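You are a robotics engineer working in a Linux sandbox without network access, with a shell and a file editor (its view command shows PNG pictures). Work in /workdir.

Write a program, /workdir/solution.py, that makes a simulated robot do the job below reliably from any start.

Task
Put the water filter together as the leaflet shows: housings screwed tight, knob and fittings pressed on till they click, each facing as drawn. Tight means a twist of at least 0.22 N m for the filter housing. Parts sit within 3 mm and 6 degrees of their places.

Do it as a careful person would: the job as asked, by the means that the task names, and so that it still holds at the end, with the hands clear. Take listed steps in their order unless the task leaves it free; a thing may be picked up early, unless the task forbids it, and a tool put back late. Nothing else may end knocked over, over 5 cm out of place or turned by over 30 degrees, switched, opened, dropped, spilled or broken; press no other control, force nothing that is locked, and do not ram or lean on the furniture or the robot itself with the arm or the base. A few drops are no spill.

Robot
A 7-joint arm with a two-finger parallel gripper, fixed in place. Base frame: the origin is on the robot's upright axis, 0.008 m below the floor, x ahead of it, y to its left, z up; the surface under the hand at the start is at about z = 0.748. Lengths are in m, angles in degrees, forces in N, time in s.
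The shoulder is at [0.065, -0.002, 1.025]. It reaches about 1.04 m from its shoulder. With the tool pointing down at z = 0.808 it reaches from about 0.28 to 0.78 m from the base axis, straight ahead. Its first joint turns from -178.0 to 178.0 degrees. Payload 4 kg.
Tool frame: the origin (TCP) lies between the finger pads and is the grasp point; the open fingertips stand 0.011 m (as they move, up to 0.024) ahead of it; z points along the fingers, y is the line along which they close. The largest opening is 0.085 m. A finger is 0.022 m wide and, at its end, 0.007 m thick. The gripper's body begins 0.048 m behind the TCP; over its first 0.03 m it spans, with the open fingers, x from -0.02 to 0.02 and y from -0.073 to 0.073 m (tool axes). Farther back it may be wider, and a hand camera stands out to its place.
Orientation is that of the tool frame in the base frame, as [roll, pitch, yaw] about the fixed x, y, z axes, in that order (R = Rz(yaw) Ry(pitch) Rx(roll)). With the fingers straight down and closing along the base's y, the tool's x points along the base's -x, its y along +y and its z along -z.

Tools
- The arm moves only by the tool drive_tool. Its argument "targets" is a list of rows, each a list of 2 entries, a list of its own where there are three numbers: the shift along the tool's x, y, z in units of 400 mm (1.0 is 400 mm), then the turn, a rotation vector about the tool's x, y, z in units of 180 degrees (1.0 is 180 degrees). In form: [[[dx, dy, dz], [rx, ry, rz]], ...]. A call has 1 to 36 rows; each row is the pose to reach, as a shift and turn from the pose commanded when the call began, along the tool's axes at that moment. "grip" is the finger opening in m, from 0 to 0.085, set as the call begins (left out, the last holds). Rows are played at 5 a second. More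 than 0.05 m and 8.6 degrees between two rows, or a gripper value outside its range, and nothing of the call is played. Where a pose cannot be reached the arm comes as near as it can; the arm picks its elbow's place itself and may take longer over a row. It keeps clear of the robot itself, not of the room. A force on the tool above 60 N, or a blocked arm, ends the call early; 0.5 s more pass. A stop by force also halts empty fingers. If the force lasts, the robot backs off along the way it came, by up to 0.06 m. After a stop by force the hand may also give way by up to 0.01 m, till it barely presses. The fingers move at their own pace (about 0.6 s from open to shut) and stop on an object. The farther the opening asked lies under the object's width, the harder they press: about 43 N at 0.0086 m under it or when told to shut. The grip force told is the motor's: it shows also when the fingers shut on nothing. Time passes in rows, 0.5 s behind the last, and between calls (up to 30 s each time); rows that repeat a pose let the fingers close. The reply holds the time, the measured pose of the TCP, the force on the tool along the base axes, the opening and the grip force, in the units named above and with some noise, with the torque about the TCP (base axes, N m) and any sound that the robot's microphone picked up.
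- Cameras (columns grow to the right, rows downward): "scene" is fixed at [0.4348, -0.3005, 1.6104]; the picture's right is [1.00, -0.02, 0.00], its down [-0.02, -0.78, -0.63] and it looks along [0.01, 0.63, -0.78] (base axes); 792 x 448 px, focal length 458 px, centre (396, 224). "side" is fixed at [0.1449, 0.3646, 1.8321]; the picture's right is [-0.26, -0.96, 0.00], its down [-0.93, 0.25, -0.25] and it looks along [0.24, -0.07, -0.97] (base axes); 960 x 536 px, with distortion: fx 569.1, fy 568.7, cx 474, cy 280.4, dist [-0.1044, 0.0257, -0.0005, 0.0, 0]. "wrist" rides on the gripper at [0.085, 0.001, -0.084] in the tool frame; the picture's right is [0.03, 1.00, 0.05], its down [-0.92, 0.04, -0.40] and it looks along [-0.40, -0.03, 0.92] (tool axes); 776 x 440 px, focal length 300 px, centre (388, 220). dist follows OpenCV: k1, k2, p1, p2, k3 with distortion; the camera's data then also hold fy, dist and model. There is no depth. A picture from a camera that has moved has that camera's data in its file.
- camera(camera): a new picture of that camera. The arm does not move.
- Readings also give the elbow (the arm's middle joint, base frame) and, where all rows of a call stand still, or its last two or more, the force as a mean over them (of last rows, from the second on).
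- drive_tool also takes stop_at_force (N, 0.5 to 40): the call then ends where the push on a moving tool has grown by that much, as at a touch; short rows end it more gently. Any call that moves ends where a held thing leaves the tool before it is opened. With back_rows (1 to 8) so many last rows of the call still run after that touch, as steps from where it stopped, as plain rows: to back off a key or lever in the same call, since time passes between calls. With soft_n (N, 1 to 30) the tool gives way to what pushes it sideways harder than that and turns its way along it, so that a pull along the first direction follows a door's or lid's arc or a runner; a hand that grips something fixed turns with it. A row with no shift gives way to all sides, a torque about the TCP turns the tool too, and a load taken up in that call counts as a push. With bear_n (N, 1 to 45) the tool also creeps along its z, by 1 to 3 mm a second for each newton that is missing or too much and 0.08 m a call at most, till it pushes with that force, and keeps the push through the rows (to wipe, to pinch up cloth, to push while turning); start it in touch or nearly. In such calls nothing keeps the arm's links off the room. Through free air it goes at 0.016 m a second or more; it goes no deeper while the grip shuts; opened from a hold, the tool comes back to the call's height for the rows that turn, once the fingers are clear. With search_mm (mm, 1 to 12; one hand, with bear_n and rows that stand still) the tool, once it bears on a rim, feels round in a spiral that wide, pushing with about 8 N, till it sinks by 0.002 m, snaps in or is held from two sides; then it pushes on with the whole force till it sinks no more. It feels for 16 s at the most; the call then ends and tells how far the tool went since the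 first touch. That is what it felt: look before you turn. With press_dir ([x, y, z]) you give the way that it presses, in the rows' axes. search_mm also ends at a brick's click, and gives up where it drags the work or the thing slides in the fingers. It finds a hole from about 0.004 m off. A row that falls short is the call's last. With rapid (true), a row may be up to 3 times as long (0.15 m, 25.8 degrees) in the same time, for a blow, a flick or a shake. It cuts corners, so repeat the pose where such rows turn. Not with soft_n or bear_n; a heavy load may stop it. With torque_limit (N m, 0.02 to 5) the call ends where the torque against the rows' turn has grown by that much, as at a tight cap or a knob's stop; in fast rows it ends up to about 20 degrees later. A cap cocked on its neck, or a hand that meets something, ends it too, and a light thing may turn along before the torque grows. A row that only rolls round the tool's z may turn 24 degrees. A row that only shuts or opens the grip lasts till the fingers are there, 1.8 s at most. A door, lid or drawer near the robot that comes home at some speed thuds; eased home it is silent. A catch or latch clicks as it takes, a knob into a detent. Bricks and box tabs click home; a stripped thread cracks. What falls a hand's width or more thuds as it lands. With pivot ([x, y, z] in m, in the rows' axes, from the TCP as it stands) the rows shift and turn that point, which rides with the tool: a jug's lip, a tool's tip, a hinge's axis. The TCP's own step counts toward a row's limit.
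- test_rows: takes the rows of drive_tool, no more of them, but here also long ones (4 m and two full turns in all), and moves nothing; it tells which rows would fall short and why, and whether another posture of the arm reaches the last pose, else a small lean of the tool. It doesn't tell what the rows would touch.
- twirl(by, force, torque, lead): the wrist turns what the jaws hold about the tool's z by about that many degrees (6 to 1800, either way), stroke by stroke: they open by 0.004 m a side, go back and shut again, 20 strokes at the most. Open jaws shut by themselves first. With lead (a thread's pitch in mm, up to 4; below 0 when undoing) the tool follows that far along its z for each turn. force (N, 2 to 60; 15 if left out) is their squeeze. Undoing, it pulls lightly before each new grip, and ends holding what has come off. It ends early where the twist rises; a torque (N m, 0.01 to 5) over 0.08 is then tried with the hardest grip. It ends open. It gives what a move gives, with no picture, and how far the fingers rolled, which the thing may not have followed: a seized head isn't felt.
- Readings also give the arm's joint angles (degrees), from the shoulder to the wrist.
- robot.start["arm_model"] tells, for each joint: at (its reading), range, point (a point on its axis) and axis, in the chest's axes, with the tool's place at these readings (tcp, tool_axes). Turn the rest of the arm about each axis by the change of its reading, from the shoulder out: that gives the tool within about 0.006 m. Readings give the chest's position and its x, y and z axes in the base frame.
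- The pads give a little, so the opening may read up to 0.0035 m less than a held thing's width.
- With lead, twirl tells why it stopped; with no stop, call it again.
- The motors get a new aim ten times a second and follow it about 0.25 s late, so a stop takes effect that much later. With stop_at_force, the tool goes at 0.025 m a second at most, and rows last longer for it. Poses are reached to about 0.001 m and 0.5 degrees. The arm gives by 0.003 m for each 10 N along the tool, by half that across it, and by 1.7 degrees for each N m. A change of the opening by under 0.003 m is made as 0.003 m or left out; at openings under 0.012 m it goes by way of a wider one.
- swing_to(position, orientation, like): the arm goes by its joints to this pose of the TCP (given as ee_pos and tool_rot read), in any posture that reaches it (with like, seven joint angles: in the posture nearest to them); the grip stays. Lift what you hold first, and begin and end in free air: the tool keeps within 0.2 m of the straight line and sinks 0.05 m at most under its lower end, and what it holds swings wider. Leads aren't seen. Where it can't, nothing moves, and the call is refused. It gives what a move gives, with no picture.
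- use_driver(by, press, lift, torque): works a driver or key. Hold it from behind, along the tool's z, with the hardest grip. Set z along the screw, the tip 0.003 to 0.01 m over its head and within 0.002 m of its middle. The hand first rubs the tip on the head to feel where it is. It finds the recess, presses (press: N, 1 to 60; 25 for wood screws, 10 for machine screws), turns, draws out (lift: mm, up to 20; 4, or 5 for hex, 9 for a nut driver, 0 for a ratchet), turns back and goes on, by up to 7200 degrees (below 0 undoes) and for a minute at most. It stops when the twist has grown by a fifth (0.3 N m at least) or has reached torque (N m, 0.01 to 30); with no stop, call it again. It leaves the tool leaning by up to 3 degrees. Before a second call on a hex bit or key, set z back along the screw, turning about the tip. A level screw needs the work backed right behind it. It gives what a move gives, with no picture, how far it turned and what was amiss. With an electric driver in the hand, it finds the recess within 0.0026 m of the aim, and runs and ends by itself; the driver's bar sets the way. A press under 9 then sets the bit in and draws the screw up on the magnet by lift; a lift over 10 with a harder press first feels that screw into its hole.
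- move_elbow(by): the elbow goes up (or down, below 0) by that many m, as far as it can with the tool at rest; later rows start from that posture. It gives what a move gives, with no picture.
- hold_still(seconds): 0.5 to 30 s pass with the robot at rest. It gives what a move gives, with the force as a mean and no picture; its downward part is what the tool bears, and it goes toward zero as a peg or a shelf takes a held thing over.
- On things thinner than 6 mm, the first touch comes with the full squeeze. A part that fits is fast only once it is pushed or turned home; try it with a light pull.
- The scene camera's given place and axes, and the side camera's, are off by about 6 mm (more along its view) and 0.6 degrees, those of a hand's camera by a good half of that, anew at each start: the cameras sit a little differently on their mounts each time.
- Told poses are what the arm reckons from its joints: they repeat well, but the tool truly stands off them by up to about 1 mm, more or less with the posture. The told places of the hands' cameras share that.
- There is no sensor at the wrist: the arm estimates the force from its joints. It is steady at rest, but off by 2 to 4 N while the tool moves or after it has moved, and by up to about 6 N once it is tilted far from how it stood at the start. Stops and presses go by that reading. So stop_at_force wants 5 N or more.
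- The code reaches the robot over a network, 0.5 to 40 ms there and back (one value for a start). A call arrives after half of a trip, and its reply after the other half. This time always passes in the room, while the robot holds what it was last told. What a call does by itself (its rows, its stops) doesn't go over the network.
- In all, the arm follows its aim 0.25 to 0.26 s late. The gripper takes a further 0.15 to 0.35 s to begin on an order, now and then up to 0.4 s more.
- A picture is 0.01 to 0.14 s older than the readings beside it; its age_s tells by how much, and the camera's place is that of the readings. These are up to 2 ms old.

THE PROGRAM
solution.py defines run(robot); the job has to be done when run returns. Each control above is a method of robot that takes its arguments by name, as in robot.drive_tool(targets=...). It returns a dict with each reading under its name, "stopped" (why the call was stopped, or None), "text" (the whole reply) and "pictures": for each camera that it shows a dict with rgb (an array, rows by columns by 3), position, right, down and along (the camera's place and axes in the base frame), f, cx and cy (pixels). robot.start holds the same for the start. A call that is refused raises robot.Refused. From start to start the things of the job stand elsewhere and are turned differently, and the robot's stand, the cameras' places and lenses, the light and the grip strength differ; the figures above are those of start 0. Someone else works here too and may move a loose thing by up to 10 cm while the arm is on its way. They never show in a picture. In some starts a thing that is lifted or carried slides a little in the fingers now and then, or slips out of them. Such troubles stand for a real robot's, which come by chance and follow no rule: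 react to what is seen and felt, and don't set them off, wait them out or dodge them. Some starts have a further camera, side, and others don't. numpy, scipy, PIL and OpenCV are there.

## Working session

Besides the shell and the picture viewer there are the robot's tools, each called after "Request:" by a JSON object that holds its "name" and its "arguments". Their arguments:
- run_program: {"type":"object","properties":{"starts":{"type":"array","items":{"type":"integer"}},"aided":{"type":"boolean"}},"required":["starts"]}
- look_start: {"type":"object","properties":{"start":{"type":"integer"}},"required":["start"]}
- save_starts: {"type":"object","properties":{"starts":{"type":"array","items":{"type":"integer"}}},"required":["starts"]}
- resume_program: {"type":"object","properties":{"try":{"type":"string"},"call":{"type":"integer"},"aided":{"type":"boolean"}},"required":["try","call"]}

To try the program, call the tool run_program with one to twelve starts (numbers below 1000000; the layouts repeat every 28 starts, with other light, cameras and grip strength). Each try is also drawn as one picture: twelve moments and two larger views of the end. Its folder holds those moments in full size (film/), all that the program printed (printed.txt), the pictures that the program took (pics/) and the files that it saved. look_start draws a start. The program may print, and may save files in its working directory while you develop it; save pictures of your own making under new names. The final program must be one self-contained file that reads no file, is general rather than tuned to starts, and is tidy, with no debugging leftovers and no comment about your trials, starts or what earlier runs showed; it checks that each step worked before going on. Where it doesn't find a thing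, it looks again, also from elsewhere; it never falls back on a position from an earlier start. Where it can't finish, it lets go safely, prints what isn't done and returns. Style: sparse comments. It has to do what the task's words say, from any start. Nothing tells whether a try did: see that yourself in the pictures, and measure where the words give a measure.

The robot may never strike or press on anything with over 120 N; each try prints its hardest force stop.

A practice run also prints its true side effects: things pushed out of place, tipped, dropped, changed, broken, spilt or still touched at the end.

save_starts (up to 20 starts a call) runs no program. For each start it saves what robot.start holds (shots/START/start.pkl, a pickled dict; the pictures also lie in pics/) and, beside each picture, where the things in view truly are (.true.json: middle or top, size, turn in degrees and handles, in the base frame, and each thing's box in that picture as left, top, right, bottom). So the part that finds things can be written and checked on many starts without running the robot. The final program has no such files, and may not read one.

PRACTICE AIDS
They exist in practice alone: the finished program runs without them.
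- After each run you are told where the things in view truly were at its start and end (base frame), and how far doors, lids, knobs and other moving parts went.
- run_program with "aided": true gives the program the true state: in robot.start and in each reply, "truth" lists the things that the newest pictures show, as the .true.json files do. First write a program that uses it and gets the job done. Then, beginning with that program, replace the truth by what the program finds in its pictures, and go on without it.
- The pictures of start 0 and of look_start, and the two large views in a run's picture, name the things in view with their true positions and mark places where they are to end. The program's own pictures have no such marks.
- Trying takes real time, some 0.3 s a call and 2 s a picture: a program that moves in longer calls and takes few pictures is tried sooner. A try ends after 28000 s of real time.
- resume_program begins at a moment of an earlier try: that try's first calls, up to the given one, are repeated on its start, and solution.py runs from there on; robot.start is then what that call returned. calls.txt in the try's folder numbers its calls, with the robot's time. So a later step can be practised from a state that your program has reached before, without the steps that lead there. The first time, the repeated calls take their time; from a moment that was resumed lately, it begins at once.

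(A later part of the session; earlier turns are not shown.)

```bash
cd /workdir && cat src/n_steps.py src/x_dbg.py
```

```text
FREE_HEIGHT = 0.24
STROKE = 140
PITCH = 0.0028
TIGHT = 0.42    # N m, with room for the error of the reading


class Job:
    def __init__(self, robot):
        self.robot = robot
        self.cell = Cell(robot)
        self.arm, self.kin = self.cell.arm, self.cell.arm.kin
        self.planner = Planner(self.cell)
        self.todo = list(STEPS)
        self.held = None        # in the tool's frame
        self.taken_from = None
        self.last_seen = None
        self.spin = 0.0

    def goal(self, step, z):
        """The TCP's pose that has the held part's foot at height z over its seat."""
        return self.planner.seat_pose(step, self.held, z, self.spin)

    def high_goal(self, step, z):
        return self.kin.within_reach(*self.goal(step, z), self.cell.base.world(step.at + UP * z))

    @property
    def carried(self):
        return self.held.carried_to(self.arm.p, self.arm.R)

    @property
    def foot_height(self):
        return self.cell.base.local(self.carried.p)[2]

    def next_step(self):
        """The leaflet leaves the order of the last fittings free, so one that is hemmed in can wait."""
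        if self.todo[0].kind not in (ELBOW, GAUGE, SPOUT):
            return self.todo[0]
        return min(self.todo, key=lambda step: max(self.planner.direct(step).cost, 1.5))

    def must(self, went_through, trouble):
        if not went_through:
            say(self.arm, trouble)
            self.check_hold()
            raise Mishap(trouble)

    def check_hold(self):
        if self.held and ("left the tool" in self.arm.reply["text"] or self.arm.width < 0.5 * self.held.width):
            self.last_seen = self.carried.p
            say(self.arm, 'lost')
            self.let_go()
            raise Mishap("it slipped from the fingers")

    def rise(self, z, pivot=None):
        p, R = self.arm.aim_p, self.arm.aim_R
        lift = UP * max(0.0, z - p[2])
        return lift[2] < 0.002 or self.arm.line(*self.kin.within_reach(p + lift, R, (p if pivot is None else pivot) + lift))

    def sight(self, part, grasp, z, move, **options):
        """Brings the hand over a part, at height z, and finds the part anew from there."""
        p, R = grasp_pose(part, *grasp)
        above = np.r_[p[:2] - R[:2, 2] * (0.35 * (z - p[2]) + 0.02 * part.lying), z]
        self.must(move(*self.kin.within_reach(above, R, above), grip=part.opening, **options), "the way to it was blocked")
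        view = self.cell.look()
        seen, quality = fit_part(part, [view], self.cell.blocking(part))
        log('   look', view.tag, rel(seen, part), round(quality, 2))
        self.must(quality > 0.45, "it isn't where it was")
        return seen, view

    def fetch(self, plan):
        cell, arm = self.cell, self.arm
        cell.loose.remove(plan.found)
        self.last_seen = plan.part.middle
        grasp = (*plan.hand, *cell.ground(plan.part))
        part, view = self.sight(plan.part, grasp, cell.table + FREE_HEIGHT, arm.travel)
        self.must(not cell.forget_moved([view], part.grip_point, 0.15), "a part beside it has moved")
        part, view = self.sight(part, grasp, part.skin[:, 2].max() + 0.04, arm.line, stop_at_force=14)
        if part.kind is GAUGE and not dial_in_front(part, [view]):
            cell.loose.append(part.spun(180))
            raise Mishap("it faces the other way")
        p, R = grasp_pose(part, *grasp)
        if not self.close_on(part, p, R):
            self.planner.missed.append((p, R))
            raise Mishap("the grip missed it")
        self.held, self.taken_from = as_gripped(part, arm.p, arm.R), part
        keep('held', self.held); keep('part', part)
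        way_out = part.R[:, 2] if part.R[2, 2] > 0.99 else UP
        self.must(arm.line(arm.aim_p + way_out * 0.022, step=0.006), "it didn't come up")

    def close_on(self, part, p, R):
        """Goes down to the grasp and shuts the fingers; says whether they hold the part."""
        arm = self.arm
        if part.kind is RING and hand_bottom(p, R, part.opening) < self.cell.ground(part)[0] + 0.0006:
            p = p - UP * 0.001      # a ring this low is only caught with the fingertips on the floor
        if not arm.line(p + UP * 0.025, R, stop_at_force=10):
            return False
        if not arm.line(p, stop_at_force=8):
            say(arm, '   touch %.1f' % (1000 * (arm.p[2] - p[2])))
            if arm.p[2] > p[2] + 0.0025:
                return False
            arm.line(arm.p + UP * 0.0005)
        arm.grip(0)
        say(arm, '   grip')
        caught = max(part.width - 0.0035, 0.6 * part.width) < arm.width < part.width + 0.0035
        if not caught:
            arm.grip(part.opening)
        return caught

    def lift_clear(self, least=0.0):
        """Lifts the held part over everything on the table; gives that height."""
        top = max(self.cell.cloud(with_base=True)[:, 2].max() + 0.02, least)
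        self.must(self.rise(self.arm.p[2] + top - self.carried.skin[:, 2].min(), self.carried.p), "it was held back")
        return top

    def set_down(self, there):
        arm = self.arm
        p, R = tool_pose(self.held, there.p, there.R)
        lift = UP * (self.lift_clear() - there.skin[:, 2].min())
        self.must(arm.travel(*self.kin.within_reach(p + lift, R, there.p + lift)), "the way was blocked")
        if arm.line(p + UP * 0.025, R, stop_at_force=10):
            arm.line(p - UP * 0.002, R, step=0.003, stop_at_force=6)
        say(arm, '   set down %.1f' % (1000 * (arm.p[2] - p[2])))
        self.last_seen = there.middle
        self.let_go()

    def carry(self, step):
        cell, arm = self.cell, self.arm
        z = cell.base.local(UP * self.lift_clear(cell.base.world(UP * (step.mouth + 20))[2]))[2]
        for _ in range(3):
            spin = self.planner.seating(step, self.held)[1]
            self.must(spin is not None, "there is no room for the hand")
            self.spin = spin
            p, R = self.high_goal(step, z)
            self.must(self.rise(p[2] - 0.01) and arm.travel(p, R), "the way to the base was blocked")
            if self.align(step, wide=True) < 12:
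                break
        self.must(arm.line(*self.high_goal(step, z)), "the way to the base was blocked")

    def align(self, step, wide=False):
        """Finds the part in the fingers and the base in one picture; gives how far the aim has changed, in mm."""
        cell = self.cell
        before = cell.base.local(self.carried.p)
        view = cell.look()
        held, quality = fit_held(self.held, view, cell.blocking(self.carried, 0.04), cell.white)
        if quality > 0.3:
            self.held = held
        spread = (0.004, 0.004, 1.5) if wide else (5e-4, 5e-4, 0.01)
        if not cell.track_base([view], step.at, spread, [self.carried.hull], wide) and wide:
            self.rise(cell.table + 0.33, self.carried.p)
            views = (cell.look_at(cell.base.p, turn, 0, 0.33) for turn in (-100, 0, 100))
            self.must(any(view and cell.track_base([view], step.at, spread, [self.carried.hull], True) for view in views),
                      "the base is out of sight")
        self.arm.settle()
        return np.linalg.norm(cell.base.local(self.carried.p) - before)

    def lower(self, step, offset):
        """Goes down till the part is in or touches; says whether it is in."""
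        p, R = self.goal(step, min(self.foot_height + 2.5, step.mouth + 3))
        self.must(self.arm.line(p + offset, R), "it has jammed")
        p, R = self.goal(step, step.release - 1)
        self.arm.line(p + offset, R, step=0.004, stop_at_force=step.touch)
        say(self.arm, '   down %s %.1f' % ((offset[:2] * 1000).round(1), self.foot_height))
        self.check_hold()
        return self.foot_height < step.release + (24 if step.finish == "slide" else 4)

    def seat(self, step):
        arm = self.arm
        for radius, count in ((0, 1), (0.0007, 6), (0.0014, 10), (0.0022, 14)):
            for _ in range(3 if self.foot_height > step.mouth - 4 else 0):
                self.must(arm.line(*self.goal(step, step.mouth + 7), step=0.015, dwell=1), "it met something on its way down")
                if self.align(step) < 1.2:
                    break
            if any(self.lower(step, heading(360 * k / count) * radius) for k in range(count)):
                return
        raise Mishap("it doesn't go on")

    def slide_down(self, step):
        """A cartridge can hang on its tube by its upper cap. It slides home once nothing pushes it sideways."""
        arm, cell, held = self.arm, self.cell, self.held
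        hanging, p, R = self.carried, arm.p, arm.aim_R
        home = hanging.at(cell.base.world(step.at + UP * step.seat), hanging.R)
        self.let_go()
        for attempt in range(8 if hanging.p[2] > home.p[2] + 0.008 else 0):
            view = cell.look()
            down, up = (fit_part(part, [view], cell.blocking(part) + [cell.base], (2, 1.5))[1] for part in (home, hanging))
            log('   slide', view.tag, round(down, 2), round(up, 2))
            if down > up:
                return
            self.must(arm.line(p, R, stop_at_force=8), "the fingers met something")
            arm.grip(0)
            aside = p + heading(135 * attempt) * 0.0005
            arm.line(aside + UP * 0.004)
            arm.line(aside - UP * 0.02, step=0.004, stop_at_force=step.touch + 2 * attempt)
            self.held = held
            self.let_go()

    def square_up(self):
        """Looks at a fitting as it stands free in its port, and turns it till it faces as drawn."""
        arm, cell, held = self.arm, self.cell, self.held
        for _ in range(3):
            part, p, R = self.carried, arm.p, arm.aim_R
            self.let_go()
            seen, quality = fit_part(part.at(part.p, cell.base.R), [cell.look()], cell.blocking(part) + [cell.base])
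            self.must(arm.line(p, R, stop_at_force=10), "the fingers met something")
            arm.grip(0)
            self.held = held
            error = wrap(bearing(cell.base.R[:, 0]) - bearing(seen.R[:, 0]))
            log('   square', round(error, 1), round(quality, 2))
            if abs(error) < 1.5 or quality < 0.4:
                return
            arm.line(part.p + rot_z(error) @ (p - part.p), rot_z(error) @ R)

    def push(self, force, travel):
        """Pushes down by steps, up to that force or travel; says whether something clicked."""
        arm = self.arm
        clicks, lowest = arm.clicks, arm.p[2] - travel
        while arm.clicks == clicks and arm.force[2] < force and arm.p[2] > lowest:
            if not arm.line(arm.aim_p - UP * 0.0025, step=0.002):
                break
        say(arm, '   push %.1f' % (1000 * (lowest + travel - arm.p[2])))
        arm.line(np.r_[arm.aim_p[:2], arm.p[2]], step=0.005)
        return arm.clicks > clicks

    def press_on(self, step, spot, R, run_up):
        """Pushes on a spot of a part with the lowest edge of the shut fingers."""
        arm = self.arm
        edge = R @ [-0.0105 * np.sign(R[2, 0]) * (abs(R[2, 0]) > 0.07), 0, fingertip_reach(0)]
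        near = spot - edge + UP * 0.008
        opening = arm.width
        if not (arm.travel(near - R[:, 2] * run_up, R) and arm.line(near, step=0.02)):
            return False
        arm.grip(0)
        arm.settle()
        arm.line(near - UP * 0.014, R, step=0.003, stop_at_force=6)
        say(arm, '   on top')
        clicked = self.push(50, 0.016 if step.kind is SPOUT else 0.006)
        arm.line(near)
        arm.grip(opening)
        arm.line(near - R[:, 2] * run_up)
        return clicked

    def press_home(self, step, clicks):
        """Pushes it in by the grip, and from above if the grip slips first."""
        base = self.cell.base
        if step.kind is ELBOW:
            self.square_up()
        if self.arm.clicks == clicks:
            self.push(46, 0.004)
        part = self.carried
        self.let_go()
        if self.arm.clicks == clicks:
            if step.kind is SPOUT:
                self.rise(self.cell.table + FREE_HEIGHT)
                self.press_on(step, base.world(step.at + UP * (step.release + 53)), base.R @ tool_down(0, 36), 0.16)
            else:
                top = base.world(step.at + UP * (step.release + part.local(part.skin)[:, 2].max()))
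                self.press_on(step, top, self.arm.aim_R, 0.04)
        if self.arm.clicks == clicks:
            raise Failure(f"the {step.kind.name} didn't click")

    def screw_tight(self, step):
        """Turns the housing in strokes with a grip that slips before the base would turn."""
        arm = self.arm
        width, self.held = arm.width, None
        p = np.r_[self.cell.base.world(step.at)[:2], arm.p[2]]
        outwards = self.kin.azimuth(p)
        turned = 0.0
        arm.grip(width + 0.012)
        for _ in range(30):
            if not arm.line(p, tool_down(outwards + STROKE / 2), dwell=1):
                break
            arm.grip(width - 0.002)
            say(arm, '   stroke')
            sink = UP * (0.001 + PITCH * STROKE / 360)
            free = arm.line(p - sink, tool_down(outwards - STROKE / 2), torque_limit=0.3)
            stroke = STROKE / 2 - arm.wrist_turn(arm.p, arm.R)
            turned, p = turned + stroke, p - UP * PITCH * stroke / 360
            say(arm, '     %d T %.2f' % (turned, arm.twist))
            arm.grip(width + 0.012)
            if turned > (1200 if free else 600) and self.stands_twist(p, outwards, width):
                self.rise(arm.p[2] + 0.05)
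                return
        raise Failure("a housing doesn't come tight")

    def stands_twist(self, p, outwards, width):
        """Tries the housing in small steps with the hardest grip, reading the twist at rest."""
        arm = self.arm
        arm.line(p, tool_down(outwards + 20))
        arm.line(p, tool_down(outwards + 10), dwell=2)
        idle = arm.twist
        arm.grip(0)
        for _ in range(12):
            arm.line(p, rot_z(-1) @ arm.aim_R, dwell=2)
            twist = arm.twist - idle
            log('    twist %.2f' % twist)
            if twist > TIGHT:
                break
        arm.grip(width + 0.012)
        return twist > TIGHT

    def let_go(self):
        part, self.held = self.held, None
        self.arm.grip(part.width + 0.009)
        self.rise(self.arm.p[2] + 0.05)

    def seat_ring(self, seated):
        """A ring that has caught on its socket is levelled on the rim, then pushed down beside it."""
        arm, cell = self.arm, self.cell
        for attempt in range(5):
            arm.grip(0.085)
            view = cell.look()
            arm.line(arm.aim_p, rot_z(-np.copysign(60, arm.q[6])) @ arm.aim_R)
            redness, ring = ring_on_socket(seated, Finder([view, cell.look()], cell.white, seated.scale), cell.base)
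            log('   ring', view.tag, rel(ring, seated)); tru(cell, seated)
            self.must(redness > 0.6, "it missed its socket")
            if ring is seated:
                return
            outwards = self.kin.azimuth(seated.p)
            R = tool_down(outwards + wrap(bearing(ring.R[:, 2]) + 90 + (0, 0, 35, -35, 90)[attempt] - outwards, 180))
            p = seated.p + UP * fingertip_reach(0.045)
            arm.travel(p + UP * 0.05, R, grip=0.039 * seated.scale)
            arm.settle()
            arm.line(p + UP * 0.028, R)
            for opening, height in ((0.039 * seated.scale, 0.013), (0.0457 * seated.scale + 0.002, 0.005)):
                arm.line(arm.aim_p + UP * 0.002)
                arm.grip(opening)
                arm.line(p + UP * height, R, step=0.004, stop_at_force=14)
                say(arm, '   ring push %.1f' % (1000 * (arm.p[2] - p[2])))
            arm.line(p + UP * 0.06)
        raise Mishap("it is caught on its socket")

    def sits(self, step, placed, views):
        cell = self.cell
        cell.track_base(views, step.at, (0.002, 0.002, 1.0), [cell.on_base(placed).hull], len(views) > 1)
        part = cell.on_base(placed)
        seen, quality = fit_edges(lambda x: part.at(part.p + x[:3], rotvec(x[3:]) @ part.R),
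                                  [5e-4, 5e-4, 0.003, 0.01, 0.01, 1e-6 if part.kind.is_round else 0.06],
                                  views, others=cell.blocking(part) + [cell.base])
        log('   check', views[0].tag, rel(seen, part), round(quality, 2)); tru(cell, part)
        if part.kind in CARTRIDGES:
            quality = min(quality, fit_part(Part(TUBE, part.p, part.R, part.scale), views, [part], (2, 1.5))[1])
            log('   tube', round(quality, 2))
        return quality > 0.42 and np.linalg.norm(seen.p - part.p) < 0.003 and angle_between(seen.R, part.R) < 6

    def inspect(self, step):
        """Checks that the part sits in its place, from several sides if one picture leaves doubt."""
        cell = self.cell
        placed = Part(step.kind, (step.at + UP * step.seat) * cell.base.scale / 1000, np.eye(3), cell.base.scale)
        self.last_seen = cell.base.world(step.at)
        if step.kind is RING:
            self.seat_ring(cell.on_base(placed))
        elif not self.sits(step, placed, [cell.look()]):
            self.stand_back()
            if not self.sits(step, placed, cell.scan(self.last_seen + UP * 0.04).views):
                self.must(step.finish in ("screw", "click"), "it isn't in its place")
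                print(f"The {step.kind.name} is fast, but the pictures don't show it true in its place.")
        cell.fitted.append(placed)
        self.last_seen = None

    def stand_back(self):
        self.rise(self.cell.table + 0.27)
        self.arm.grip(0.085)

    def boards(self, sides):
        return [rot_z(side) @ self.cell.base.p * [1.15, 1.15, 1] + UP * 0.03 for side in sides]

    def search(self, kind):
        """Looks for the parts that aren't where they were: near there first, then all over the table."""
        cell = self.cell
        if self.last_seen is not None and len(cell.loose) < len(self.todo):
            self.stand_back()
            cell.survey([np.r_[self.last_seen[:2], cell.table + 0.02]], self.todo, 0.18, strays=True)
        for twist in (-45, 0):
            if not any(part.kind is kind for part in cell.loose):
                self.stand_back()
                cell.survey(self.boards((-38, 0, 38)), self.todo, 0.28, twist, strays=True)
        if not any(part.kind is kind for part in cell.loose):
            raise Failure(f"the {kind.name} wasn't found")

    def attempt(self, step):
        """Says whether the part is in its place, and not just better placed for the next grasp."""
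        if not self.held:
            self.search(step.kind)
            for ring in self.planner.candidates(step) if step.kind is RING else []:
                if np.linalg.norm((self.cell.base.local(ring.p) - step.at)[:2]) < 4:
                    self.cell.loose.remove(ring)
                    self.cell.look_at(ring.p, 0, 0, 0.12)
                    return True
            self.rise(self.cell.table + FREE_HEIGHT)
            plan = self.planner.choose(step)
            self.fetch(plan)
            if isinstance(plan.target, Part):
                self.set_down(plan.target)
                return False
        step = step.for_grip(self.held)
        self.carry(step)
        clicks = self.arm.clicks
        self.seat(step)
        if self.spin and not step.kind.is_round:
            self.cell.loose.append(Part(step.kind, self.cell.base.world(step.at + UP * step.release), self.carried.R, self.held.scale))
            self.let_go()
            return False
        if step.finish == "click":
            self.press_home(step, clicks)
        elif step.finish == "slide":
            self.slide_down(step)
        elif step.finish == "screw":
            self.screw_tight(step)
        else:
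            self.let_go()
        return True

    def assemble(self, step):
        for _ in range(10):
            try:
                if self.attempt(step):
                    return self.inspect(step)
            except Mishap as trouble:
                log('  MISHAP', trouble, _C[0])
                print(f"{step.kind.name}: {trouble}")
        raise Failure(f"the {step.kind.name} couldn't be put on")

    def begin(self):
        cell = self.cell
        cell.find_base()
        self.stand_back()
        for sides, twist in (((-30, 30), 0), ((36, -36), -45)):
            if len(cell.loose) < len(self.todo):
                cell.survey(self.boards(sides), self.todo, twist=twist)

    def run(self):
        try:
            self.begin()
            while self.todo:
                step = self.next_step()
                log(step.kind.name, self.arm.reply['t'], 'call', calls(self))
                self.assemble(step)
                self.todo.remove(step)
            print("The water filter is put together.")
        except Failure as trouble:
            print(f"Stopped: {trouble}. Not done: {', '.join(step.kind.name for step in self.todo)}.")
            if self.held:
                with suppress(Mishap):
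                    self.set_down(self.taken_from)
        self.rise(self.cell.table + 0.3)


def run(robot):
    Job(robot).run()

import pickle, time
_N = [0]
np.set_printoptions(suppress=True, legacy='1.25')
def log(*a):
    with open('log.txt', 'a') as f: print(*a, file=f)
def say(a, tag=''):
    r = a.reply
    skip = ('t:', 'ee_pos', 'tool_rot', 'force:', 'torque:', 'grip_width', 'finger_force', 'joint angles', 'elbow', 'chest', 'joints allow', 'mean force')
    extra = [l.replace('the force on the tool changed by as much as was asked','touch').split('; the commanded')[0][:150] for l in r['text'].split('\n') if not l.startswith(skip)]
    log(tag, 'e', *((a.p - a.aim_p) * 1000).round(1), 'F', *r['force'], 'w', round(r['grip_width'] * 1000, 1), r['finger_force'], *extra)
def rel(a, b):
    return '%.1f,%.1f,%.1f/%.1f,%.1f,%.1f' % (*((a.p - b.p) * 1000), *Rotation.from_matrix(a.R @ b.R.T).as_rotvec(degrees=True))
def show(p):
    return '(%.0f,%.0f,%.1f y%d t%.1f)' % (*(p.p * 1000), bearing(p.R[:, 0]), np.degrees(np.arccos(min(1, p.R[2, 2]))))
def tru(c, part):
    n = {'white cartridge': 'white se', 'black cartridge': 'black ca', 'orange cartridge': 'orange c'}.get(part.kind.name, part.kind.name[:8])
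    l = [t for t in _T[0] if t['name'][:8] == n]
    if l:
        t = min(l, key=lambda t: np.linalg.norm(np.array(t['centre'][:2]) - part.p[:2]))
        log('   truth', c.base.local(np.array(t['centre'])).round(1)[:2], 'yaw', round(wrap(t['yaw'] - bearing(c.base.R[:, 0])), 1), 'tilt', t['tilt'], ((np.array(t['foot_top_z']) - c.table) * 1000 / c.base.scale).round(1))
_T = [[]]; _C = [0]
def calls(job):
    with open('state%d.pkl' % _C[0], 'wb') as f:
        pack = lambda l: [(p.kind.name, p.p, p.R) for p in l]; c = job.cell
        pickle.dump(dict(last=job.last_seen, holders=c.holders, mount=c.mount, base=(c.base.p, c.base.R, c.base.scale), white=c.white, loose=pack(c.loose), fitted=pack(c.fitted), todo=[STEPS.index(s) for s in job.todo]), f)
    return _C[0]
class Counting:
    def __init__(s, robot):
        s.r = robot; s.start = dict(robot.start); s.Refused = robot.Refused
        if 'START' in globals():
            import base64; s.start = pickle.loads(base64.b64decode(START)); s.start['pictures']['wrist']['rgb'] = np.zeros((440, 776, 3), np.uint8)
    def __getattr__(s, name):
        def call(**k):
            _C[0] += 1; out = getattr(s.r, name)(**k); _T[0] = out.get('truth') or _T[0]
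            for l in out['text'].split('\n'):
                if 'heard' in l and 'snap' not in l: log('  HEARD', l, _C[0])
            return out
        return call
_run = run
def run(robot):
    r = Counting(robot)
    with open('start.pkl', 'wb') as f: pickle.dump(dict(r.start, pictures={'wrist': {k: v for k, v in r.start['pictures']['wrist'].items() if k != 'rgb'}}), f)
    _run(r)
_look = Cell.look
def look(self):
    v = _look(self); _N[0] += 1
    with open('hands.pkl', 'ab') as f: pickle.dump((v.hand, self.mount.copy(), self.base and (self.base.p, self.base.R, self.base.scale)), f)
    v.tag = _N[0]
    return v
Cell.look = look
def restore(job, blob):
    import base64
    s = pickle.loads(base64.b64decode(blob)); c = job.cell; K = {k.name: k for k in SEARCH_ORDER}
    c.mount[:] = s['mount']; c.base = Body(PORT_SHAPES + SOCKET_SHAPES, *s['base']); c.table = c.base.p[2]; c.white = s['white']
    c.loose, c.fitted = ([Part(K[n], p, R, c.base.scale) for n, p, R in s[k]] for k in ('loose', 'fitted'))
    c.holders = s['holders'] if 'holders' in s else np.vstack([p.world(RAIL_POINTS if p.kind is RING else PEG_POINTS) for p in (Part(K[n], p, R, c.base.scale) for n, p, R in pickle.loads(base64.b64decode(FIRST))['loose'])])
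    job.last_seen = s.get('last'); job.todo = job.todo[-s['todo']:] if isinstance(s['todo'], int) else [STEPS[i] for i in s['todo']]; a = job.arm; a.note(job.robot.hold_still(seconds=0.5)); a.aim_p, a.aim_R = a.p, a.R
def keep(tag, p):
    with open('keep.pkl', 'ab') as f: pickle.dump((tag, _N[0], p.kind.name, p.p, p.R), f)
```

```bash
cd /workdir && cat fz.py rs.py one.py sec.sh ed.py; cat dev.py; cat m.py; ls runs/029_start14 | head -60
```

```text
_carry = Job.carry
_dropped = set()
def carry(self, step):
    key = (step.kind.name, tuple(step.at))
    rng = np.random.default_rng([SEED, len(self.todo), int(self.cell.base.p[0] * 1000)])
    if key not in _dropped and rng.random() < PROB.get(step.kind.name[-4:], PROB['']):
        _dropped.add(key); a = self.arm; h = rng.uniform(*HEIGHT)
        self.rise(a.p[2] + h, self.carried.p)
        self.last_seen = self.carried.p
        a.play([(a.aim_p + UP * 0.005 * k + heading(rng.uniform(0, 360)) * 0.002, a.aim_R) for k in (1, 2, 3)], grip=self.held.width + 0.012)
        log('  DROP', round(h, 3), _C[0])
        self.let_go(); self.robot.hold_still(seconds=1.0); calls(self)
        raise Mishap('dropped')
    _dropped.add(key)
    _carry(self, step)
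Job.carry = carry
_asm0 = Job.assemble
def assemble(self, step):
    try: _asm0(self, step)
    except Failure as f:
        log('  FAILURE', f, _C[0]); print('FAILURE', f)
        if self.held:
            with suppress(Mishap): self.set_down(self.taken_from)
        mine = [p for p in self.cell.loose if p.kind is step.kind]
        if len(mine) >= sum(s.kind is step.kind for s in self.todo): self.cell.loose.remove(mine[-1])
        self.last_seen = None
Job.assemble = assemble
SEED = 0; PROB = {'': 1.0}; HEIGHT = (0.03, 0.13)
# rs.py run call [extra.py] : builds solution.py that resumes from the saved state
import sys,base64,subprocess,glob,pickle,os
d=glob.glob(f'runs/{sys.argv[1]}')[0]
subprocess.run(['sh','mk.sh'])
s=open('solution.py').read()
st=pickle.load(open(d+'/start.pkl' if os.path.exists(d+'/start.pkl') else 'shots/%s/start.pkl'%d.split('start')[1],'rb'))
st['pictures']={'wrist':{k:v for k,v in st['pictures']['wrist'].items() if k!='rgb'}}
s+='\nSTART=%r\nBLOB=%r\n_C[0]=%s\nJob.begin=lambda job: restore(job,BLOB)\n'%(base64.b64encode(pickle.dumps(st)),base64.b64encode(open(f'{d}/state{sys.argv[2]}.pkl','rb').read()),sys.argv[2])
first=min(glob.glob(d+'/state*.pkl'),key=lambda f:int(f.split('state')[-1][:-4]))
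s+='FIRST=%r\n'%base64.b64encode(open(first,'rb').read())
for a in sys.argv[3:]: s+=open(a).read() if a.endswith('.py') else a+'\n'
open('solution.py','w').write(s)
_asm = Job.assemble
_left = [1]
def assemble(self, step):
    _asm(self, step); _left[0] -= 1
    if not _left[0]: raise SystemExit
Job.assemble = assemble
awk -v k="call $2\$" '/^[a-z].* call /{p=($0~k)} p' runs/$1/log.txt | sed 's/ stopped in row.*touch/ t/; s/ e 0.0 0.0 0.0//' | cut -c1-130
def sub(f,a,b):
    f='/workdir/src/'+f+'.py'; s=open(f).read(); assert s.count(a)==1,(f,a,s.count(a)); open(f,'w').write(s.replace(a,b))
def between(f,a,z,b):
    f='/workdir/src/'+f+'.py'; s=open(f).read(); assert s.count(a)==1,(f,a,s.count(a)); i=s.index(a); j=s.index(z,i+1) if z else len(s); open(f,'w').write(s[:i]+b+s[j:])
import glob,json,pickle,time,sys
for _f in sorted(glob.glob('/workdir/src/[a-w]_*.py')): exec(compile(open(_f).read(),_f,'exec'))
import u
np.set_printoptions(suppress=True,linewidth=170)
def wviews(run,mount=None,width=0.085):
    fs=sorted(glob.glob(f'/workdir/runs/{run}*/pics/*wrist.png')); out=[]
    st=int(fs[0].split('start')[1].split('/')[0]); s=u.start(st)
    v0=View(s['pictures']['wrist']); R0=Rotation.from_euler('xyz',s['tool_rot'],degrees=True).as_matrix()
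    for f in fs:
        v=View(u.load(f),mount); R=v.told_axes@v0.told_axes.T@R0
        v.hand=(v.told_eye-R@R0.T@(v0.told_eye-s['ee_pos']),R,width); out.append(v)
    return out
def draw(views,bodies,size=380,cols=4,others=(),out='v/z.png',pad=10,centre=None,dots=True):
    ims=[]
    for k,v in enumerate(views):
        bs=bodies[k] if isinstance(bodies[0],list) else bodies
        px=np.vstack([v.project(b.world(b.outline(v,others)[0])) for b in bs]); ok=sample(v.clear,px)>0.99
        q=px[(px[:,0]>0)&(px[:,0]<v.rgb.shape[1])&(px[:,1]>0)&(px[:,1]<v.rgb.shape[0])]
        if len(q)==0: q=px
        lo,hi=q.min(0)-pad,q.max(0)+pad; s=size/(hi-lo).max(); c=(lo+hi)/2
        M=np.array([[-s,0,size/2+s*c[0]],[0,-s,size/2+s*c[1]]])
        im=cv2.warpAffine((255*(v.rgb[:,:,::-1]/255)**0.8).astype(np.uint8),M,(size,size),flags=cv2.INTER_CUBIC)
        if dots:
            for p,o in zip(px@M[:,:2].T+M[:,2],ok):
                if abs(p).max()<2000: cv2.circle(im,tuple((p*16).astype(int).tolist()),12,(0,255,0) if o else (255,0,255),-1,cv2.LINE_AA,4)
        cv2.putText(im,str(getattr(v,'tag',k)),(3,14),0,0.45,(0,255,255),1); ims.append(im)
    cols=min(cols,len(ims))
    while len(ims)%cols: ims.append(ims[0]*0)
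    cv2.imwrite(out,np.vstack([np.hstack(ims[k:k+cols]) for k in range(0,len(ims),cols)]))
def attach(shape,pts):
    idx=np.full(len(pts),-1); T=np.zeros(len(pts)); H=np.zeros(len(pts),bool); N=np.zeros((len(pts),3))
    for k,(a,b,ra,rb,bore,e) in enumerate(shape):
        if not e: continue
        t=(pts-a)@(b-a)/((b-a)@(b-a)); d=pts-a-t[:,None]*(b-a); off=np.linalg.norm(d,axis=1)
        for h,r in ((0,ra+(rb-ra)*t),(1,bore)):
            m=(abs(off-r)<1e-4)&(t>-1e-6)&(t<1+1e-6)&(idx<0)
            idx[m]=k;T[m]=t[m];H[m]=h;N[m]=d[m]/(off[m,None]+1e-9)
    assert (idx>=0).all()
    def f(shape):
        A=np.array([r[0] for r in shape])[idx];B=np.array([r[1] for r in shape])[idx];R=np.array([r[2:5] for r in shape])[idx]
        return A+(B-A)*T[:,None]+N*np.where(H,R[:,2],R[:,0]+(R[:,1]-R[:,0])*T)[:,None]
    return f
def bundle(make,g,views,mount,free,reaches,fit_mount=True,per_view=0,others=()):
    """g: dict of params; free: dict name->sigma"""
    names=list(free); sig=np.array([free[n] for n in names]); g0=dict(g); m0=mount.copy()
    ms=np.array([.004]*3+[.007]*3)*(1 if fit_mount else 1e-6); eyes=[v.told_eye.copy() for v in views]
    x=np.zeros(len(names)+6+(3*len(views) if per_view else 0))
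    def setup(y):
        for n,s,k in zip(names,sig,y): g[n]=g0[n]+s*k
        mount[:]=m0+y[len(names):len(names)+6]*ms
        if per_view:
            for v,e,d in zip(views,eyes,y[len(names)+6:].reshape(-1,3)): v.told_eye=e+d*per_view
        return make(g)
    for reach in reaches:
        b=setup(x); M=[match_edges(v,b,reach,others) for v in views]; w=np.concatenate([m[3] for m in M]); F=[attach(b.shape,m[0]) for m in M]
        def res(y):
            b=setup(y); e=np.concatenate([edge_errors(v,b,(f(b.shape),)+m[1:]) for v,m,f in zip(views,M,F)]); s=.25*reach
            return np.r_[np.sign(e)*s*np.sqrt(np.log1p((e/s)**2))*w,y]
        x=least_squares(res,x,method='lm',xtol=1e-4,ftol=1e-4).x
    b=setup(x)
    print('med',[np.median(np.abs(edge_errors(v,b,(f(b.shape),)+m[1:]))).round(2).item() for v,m,f in zip(views,M,F)])
    if per_view: print('shift',(x[len(names)+6:].reshape(-1,3)*per_view*1000).round(2).tolist())
    print({n:round(float(g[n]),2) for n in names},'mount',(mount[:3]*1000).round(2),np.degrees(mount[3:]).round(2))
    return b
def log(*a): pass
def rviews(run):
    d=sorted(glob.glob(f'/workdir/runs/{run}'))[0]; H=[]
    with open(d+'/hands.pkl','rb') as f:
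        while 1:
            try: H.append(pickle.load(f))
            except EOFError: break
    fs=sorted(glob.glob(d+'/pics/*wrist.png'),key=lambda f:int(f.split('/')[-1].split('_')[0]))[-len(H):]; mount=H[-1][1].copy()
    class Lazy(list):
        def __getitem__(s,k):
            if isinstance(k,slice): return [s[i] for i in range(*k.indices(len(H)+1)) if i]
            v=View(u.load(fs[k-1]),mount,H[k-1][0]); v.tag=k; return v
        def __len__(s): return len(H)+1
    return Lazy(),Body(PORT_SHAPES+SOCKET_SHAPES,*H[-1][2]),mount
TN={'white cartridge':'white se','black cartridge':'black ca','orange cartridge':'orange c'}
def terr(part,T):
    n=TN.get(part.kind.name,part.kind.name[:8]); c=[t for t in T if t['name'][:8]==n]
    if not c: return '(%.3f,%.3f,%d)'%(*part.p[:2],bearing(part.R[:,0]))
    p=part.world([-12.5,0,0]) if part.kind is ELBOW else part.p
    t=min(c,key=lambda t:np.linalg.norm((p-t['centre'])[:2]))
    return '%d'%(np.linalg.norm((p-t['centre'])[:2])*1000)+('/%d'%wrap(bearing(part.R[:,0])-t['yaw']) if part.kind.grip_yaws else '')
def rel(a, b):
    return '%.1f,%.1f,%.1f/%.1f,%.1f,%.1f' % (*((a.p - b.p) * 1000), *Rotation.from_matrix(a.R @ b.R.T).as_rotvec(degrees=True))
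def kept(run):
    out=[]
    with open(glob.glob(f'/workdir/runs/{run}')[0]+'/keep.pkl','rb') as f:
        while 1:
            try: out.append(pickle.load(f))
            except EOFError: return out
def shape_fit(shape,g,free,items,reaches=(4,3,2,1.5),spread=(1e-3,3e-4,2e-4,.005,.015,.005)):
    """items: (view, part, others); every item has its own small pose error"""
    names=list(free); sig=np.array([free[n] for n in names]); g0=dict(g); n=len(names); x=np.zeros(n+6*len(items))
    def setup(y):
        for k,s,d in zip(names,sig,y): g[k]=g0[k]+s*d
        out=[]
        for (v,p,o),d in zip(items,y[n:].reshape(-1,6)*spread):
            b=p.turned(rotvec(d[3:]),p.grip_point,d[:3]); b.shape=shape(g); out.append(b)
        return out
    for reach in reaches:
        B=setup(x); M=[match_edges(v,b,reach,o) for (v,p,o),b in zip(items,B)]; w=np.concatenate([m[3] for m in M]); F=[attach(b.shape,m[0]) for b,m in zip(B,M)]
        def err(y): return [edge_errors(it[0],b,(f(b.shape),)+m[1:]) for it,b,m,f in zip(items,setup(y),M,F)]
        def res(y):
            e=np.concatenate(err(y))/(.25*reach); return np.r_[np.sign(e)*np.sqrt(np.log1p(e**2))*w*.6,y]
        x=least_squares(res,x,method='lm',xtol=1e-4,ftol=1e-4).x
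    print({k:round(float(g[k]),2) for k in names},[float(((abs(e)<.8)&(m[3]>.2)).mean().round(2)) for e,m in zip(err(x),M)])
    print((x[n:].reshape(-1,6)*spread*[1e3,1e3,1e3,57,57,57])[:,[0,2,4]].round(1).tolist())
    return setup(x)
K={k.name:k for k in SEARCH_ORDER}
def show(p): return '(%.0f,%.0f,%.1f y%d t%.1f)' % (*(p.p * 1000), bearing(p.R[:, 0]), np.degrees(np.arccos(min(1, p.R[2, 2]))))
def states(run): return sorted(int(f.split('state')[-1][:-4]) for f in glob.glob(f'/workdir/runs/{run}/state*.pkl'))
def offline(run,call=None):
    class Rb: pass
    r=Rb(); r.start=pickle.load(open(f'runs/{run}/start.pkl','rb')); r.start['pictures']['wrist']['rgb']=np.zeros((440,776,3),np.uint8)
    job=Job(r); c=job.cell; ld=lambda n: pickle.load(open(f'runs/{run}/state{n}.pkl','rb')); s0=ld(states(run)[0]); s=ld(call) if call else s0
    c.base=Body(PORT_SHAPES+SOCKET_SHAPES,*s['base']); c.table=c.base.p[2]; c.white=s['white']; c.mount[:]=s['mount']
    mk=lambda l:[Part(K[n],p,R,c.base.scale) for n,p,R in l]
    c.loose,c.fitted=mk(s['loose']),mk(s['fitted']); job.todo=[STEPS[i] for i in s['todo']]
    c.holders=s['holders'] if 'holders' in s else np.vstack([p.world(RAIL_POINTS if p.kind is RING else PEG_POINTS) for p in mk(s0['loose'])])
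    return job
import sys,cv2,glob,numpy as np
# m.py dir scale cols x0 y0 x1 y1 idx...   (pictures turned upright)
d=sys.argv[1]; s=float(sys.argv[2]); cols=int(sys.argv[3]); x0,y0,x1,y1=map(int,sys.argv[4:8])
fs=sorted(glob.glob(f'runs/{d}*/pics/*wrist.png'))
ims=[]
for i in sys.argv[8:]:
    im=cv2.imread(fs[int(i)])[y0:y1,x0:x1][::-1,::-1]
    im=cv2.resize(im,None,fx=s,fy=s,interpolation=cv2.INTER_CUBIC if s>=1 else cv2.INTER_AREA); cv2.putText(im,i,(5,20),0,0.6,(0,255,255),1); ims.append(im)
while len(ims)%cols: ims.append(ims[0]*0)
cv2.imwrite('v/z.png',np.vstack([np.hstack(ims[k:k+cols]) for k in range(0,len(ims),cols)]))
calls.txt
film
film.png
hands.pkl
keep.pkl
log.txt
pics
printed.txt
solution.py
start.pkl
state100.pkl
state1156.pkl
state1169.pkl
state1233.pkl
state1262.pkl
state136.pkl
state1464.pkl
state1477.pkl
state151.pkl
state198.pkl
state212.pkl
state243.pkl
state258.pkl
state289.pkl
state304.pkl
state338.pkl
state353.pkl
state38.pkl
state389.pkl
state404.pkl
state455.pkl
state470.pkl
state503.pkl
state51.pkl
state518.pkl
state587.pkl
state601.pkl
state674.pkl
state688.pkl
state795.pkl
state809.pkl
state86.pkl
state893.pkl
state908.pkl
```

```bash
cd /workdir && sh sec.sh 029_start14 795; sh sec.sh 029_start14 1233 | head -60; cat runs/029_start14/printed.txt | cut -c1-100 | uniq -c | tail -30
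```

```text
valve core 1497.3 call 795
   direct 1.39
   plan 1.39 (0, 8, 0) (0, 0, 23) 70 (667,84,748.6 y70 t0.2) 280
   look 172 -0.3,-0.2,-0.0/0.0,0.2,-0.0 0.89
   look 173 0.3,1.0,0.7/-0.9,0.1,0.0 0.92
   grip e -0.4 -0.9 -0.5 F -0.1 0.4 1.1 w 19.1 44.4
  HEARD heard: thud 806
  DROP 0.149 806
  MISHAP dropped 809
  valve core [0.29, 0.18, 0.11, 0.03] 177
     (650,83,756.4 y-84 t80.4)
   direct 3.76
   plan 3.76 (0, 24, 0) (0, 0, 23) 43 (650,83,756.4 y-40 t80.4) 300
the way to it was blocked e 0.2 -0.6 -0.1 F 1.6 -1.0 1.6 w 85.3 0.0
  MISHAP the way to it was blocked 819
  valve core [0.31, 0.16, 0.12, 0.03] 181
     (650,83,757.0 y-85 t81.8)
   direct 3.84
   plan 3.84 (0, 24, 0) (0, 0, 23) 140 (650,83,757.0 y55 t81.8) 300
the way to it was blocked e 0.1 -0.2 0.0 F 2.3 -1.0 1.3 w 85.3 0.0
  MISHAP the way to it was blocked 831
  valve core [0.31, 0.13, 0.11, 0.05] 185
     (650,83,756.9 y-84 t81.2)
   direct 3.81
   plan 3.81 (0, 24, 0) (0, 0, 23) 138 (650,83,756.9 y53 t81.2) 300
the way to it was blocked e 0.1 -0.5 0.3 F 0.2 -0.3 0.4 w 85.3 0.1
  MISHAP the way to it was blocked 843
  valve core [0.31, 0.19, 0.1, 0.05] 189
     (650,83,756.7 y-84 t81.0)
   direct 3.79
   plan 3.79 (0, 24, 0) (0, 0, 23) 137 (650,83,756.7 y52 t81.0) 300
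the way to it was blocked e 0.0 -0.1 0.2 F 0.8 -1.3 1.1 w 85.3 0.0
  MISHAP the way to it was blocked 855
  valve core [0.3, 0.14, 0.12, 0.04] 193
     (650,83,756.9 y-84 t81.9)
   direct 3.84
   plan 3.84 (0, 32, 0) (0, 0, 23) 38 (650,83,756.9 y-46 t81.9) 280
   look 194 0.2,-0.1,-0.0/-0.1,0.6,-0.7 0.87
   look 195 -0.0,0.6,-0.2/-0.1,1.4,0.1 0.62
   grip e -0.1 0.3 -0.2 F 1.7 -0.7 2.1 w 19.1 44.8
     held -0.1,-0.1,0.7/-0.1,-1.5,0.0 0.73 -2.8,0.0,3.8/-0.1,-2.1,0.1 0.9
   base 196 [ 0.1 -0.9] 0.3 0.93 [   2.2 -127.4]
     held 0.2,0.2,0.0/-0.1,-0.3,0.0 0.88 0.0,0.2,0.2/-0.1,-0.4,0.0 0.87
   base 197 [-0.4  0. ] -0.0 0.53 [ -28.9 -112.7]
   down [0. 0.] 40.7 F 1.2 1.0 3.5 w 19.1 45.0 t
     held -0.4,-0.0,-0.1/-0.0,-0.3,0.0 0.93 -0.5,-0.0,0.1/-0.0,-0.4,0.0 0.94
   base 198 [0.3 0.1] -0.0 0.58 [ -28.1 -112.1]
   down [0.7 0. ] 29.5 e 0.9 1.5 1.0 F 3.0 1.8 0.1 w 19.1 45.5
   base 199 [0.1 0.2] -0.1 0.75 [ -18.  -110.5]
   check 199 -0.2,-0.2,-0.5/-0.0,0.2,-0.0 0.73
spout 2339.1 call 1233
   direct 0.6
   plan 0.6 (90, 0, 0) (0, 0, 122) 0 (750,45,751.0 y-51 t2.9) 0
the way to it was blocked F 0.8 -2.0 1.3 w 18.5 0.1 out of reach, approached as far as the arm can: row 5 (row 5: joint 7 at its e
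  MISHAP the way to it was blocked 1236
  spout [0.18, 0.06, 0.04, 0.04] 295
     (751,45,750.4 y-61 t4.2)
   direct 0.6
   plan 0.6 (90, 0, 0) (0, 0, 122) 0 (751,45,750.4 y-61 t4.2) 0
   look 296 1.4,1.3,-0.0/0.3,0.0,0.7 0.52
   look 297 -0.2,0.3,0.1/-0.2,-0.2,5.0 0.68
   grip e 0.3 0.3 -0.2 F 0.5 -2.1 0.9 w 8.4 44.7
  HEARD heard: thud 1259
  DROP 0.084 1259
  MISHAP dropped 1262
  spout [0.21, 0.15, 0.13, 0.1] 301
     (763,32,748.3 y62 t92.2)
   direct 10.57
   clutter [0.074 0.068 0.074 0.069 0.074 0.07  0.07  0.069 0.058 0.06  0.051 0.048
 0.051 0.046 0.051 0.045 0.051 0.045]
   later [13.2 10.5  inf  inf  inf  inf  inf  inf 10.6  inf  inf  inf]
   plan 10.57 (180, 48, 0) (0, 0, 38) 0 (763,32,748.3 y62 t92.2) 100
the way to it was blocked F 1.0 -2.5 0.1 w 34.4 0.1 the forearm leant on something, up to 54 N hardest press of base, trunk or arm
  MISHAP the way to it was blocked 1286
  spout [0.27, 0.18, 0.12, 0.15] 309
     (762,30,749.9 y72 t94.7)
   direct 10.57
   clutter [0.073 0.067 0.073 0.069 0.073 0.069 0.068 0.068 0.059 0.059 0.052 0.047
 0.05  0.045 0.051 0.045 0.052 0.046]
   later [12.2 10.5  inf  inf  inf  inf  inf  inf 10.6  inf  inf  inf]
   plan 10.57 (180, 48, 0) (0, 0, 38) 0 (762,30,749.9 y72 t94.7) 100
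the way to it was blocked F 0.5 -2.7 1.5 w 34.4 0.1 the forearm leant on something, up to 76 N hardest press of base, trunk or arm
  MISHAP the way to it was blocked 1311
  spout [0.26, 0.18, 0.12, 0.1] 317
     (763,30,748.8 y41 t93.8)
   direct 10.58
   clutter [0.074 0.067 0.073 0.069 0.073 0.069 0.068 0.068 0.057 0.059 0.051 0.047
 0.05  0.045 0.05  0.045 0.052 0.045]
   later [ inf 10.6  inf  inf  inf  inf  inf  inf 10.6  inf  inf  inf]
   plan 10.58 (180, 48, 0) (0, 0, 38) 0 (763,30,748.8 y41 t93.8) 100
the way to it was blocked F 0.7 -1.2 0.3 w 34.4 0.0 the forearm leant on something, up to 41 N hardest press of base, trunk or arm
  MISHAP the way to it was blocked 1336
  spout [0.26, 0.17, 0.12, 0.1] 325
     (762,30,749.3 y31 t93.7)
   direct 10.58
   clutter [0.073 0.067 0.073 0.069 0.074 0.07  0.068 0.069 0.058 0.06  0.051 0.047
 0.05  0.045 0.051 0.045 0.052 0.045]
   later [ inf 10.6  inf  inf  inf  inf  inf  inf 10.6  inf  inf  inf]
   plan 10.58 (180, 48, 0) (0, 0, 38) 0 (762,30,749.3 y31 t93.7) 100
the way to it was blocked F 0.7 -3.0 -0.3 w 34.4 0.0 the forearm leant on something, up to 86 N hardest press of base, trunk or ar
  MISHAP the way to it was blocked 1362
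  spout [0.28, 0.19, 0.17, 0.12] 333
     (762,30,750.6 y31 t94.8)
   direct 10.59
   clutter [0.073 0.067 0.073 0.069 0.073 0.069 0.068 0.068 0.058 0.059 0.051 0.047
 0.05  0.045 0.051 0.045 0.052 0.045]
   later [ inf 10.6  inf  inf  inf  inf  inf  inf 10.5  inf  inf  inf]
   plan 10.59 (180, 48, 0) (0, 0, 38) 0 (762,30,750.6 y31 t94.8) 100
the way to it was blocked F -1.6 -0.4 -0.5 w 33.6 0.0 the forearm leant on something, up to 29 N hardest press of base, trunk or a
  MISHAP the way to it was blocked 1388
      3 sealing ring: dropped
      3 core tube: dropped
      1 white cartridge: dropped
      1 black cartridge: dropped
      1 orange cartridge: dropped
      3 filter housing: dropped
      1 valve core: dropped
      4 valve core: the way to it was blocked
      1 knob: dropped
      7 knob: it isn't where it was
      1 FAILURE the knob couldn't be put on
      1 pressure gauge: dropped
      1 spout: the way to it was blocked
      1 spout: dropped
      8 spout: the way to it was blocked
      1 FAILURE the spout couldn't be put on
      1 hose elbow: dropped
      1 FAILURE the hose elbow can't be gripped where it is
      1 The water filter is put together.
```

```bash
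cd /workdir && sed -n '1228,1238p;1280,1288p' runs/029_start14/calls.txt | cut -c1-260; grep -n "forearm" runs/029_start14/log.txt | head -2 | cut -c1-400; grep -n "joint 7" runs/029_start*/log.txt | cut -c1-400 | head; grep -c "leant" runs/*/log.txt | grep -v ":0"
```

```text
1228 2334.3 s drive_tool
1229 2336.1 s drive_tool
1230 2336.8 s drive_tool
1231 2338.1 s drive_tool
1232 2339.1 s drive_tool
1233 2339.1 s camera
1234 2341.9 s drive_tool
1235 2357.6 s swing_to
1236 2360.5 s drive_tool
1237 2361.4 s drive_tool
1238 2362.7 s drive_tool
1280 2463.7 s swing_to
1281 2466.7 s drive_tool
1282 2466.7 s camera
1283 2468.1 s swing_to
1284 2470.5 s drive_tool
1285 2470.5 s camera
1286 2476.9 s drive_tool
1287 2477.7 s drive_tool
1288 2479.1 s drive_tool
590:the way to it was blocked e 0.0 0.0 0.0 F 1.0 -2.5 0.1 w 34.4 0.1 the forearm leant on something, up to 54 N hardest press of base, trunk or arm so far: 54 N stops so far: 1 stopped in row 17: the arm was blocked (forearm on something outside)
599:the way to it was blocked e 0.0 0.0 0.0 F 0.5 -2.7 1.5 w 34.4 0.1 the forearm leant on something, up to 76 N hardest press of base, trunk or arm so far: 54 N stops so far: 3 stopped in row 16: the arm was blocked
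runs/029_start14/log.txt:571:the way to it was blocked e 0.0 0.0 0.0 F 0.8 -2.0 1.3 w 18.5 0.1 out of reach, approached as far as the arm can: row 5 (row 5: joint 7 at its end (1 is at the shoulder); short by 0.017 m and 7.0 degrees)
runs/029_start14/log.txt:8
```

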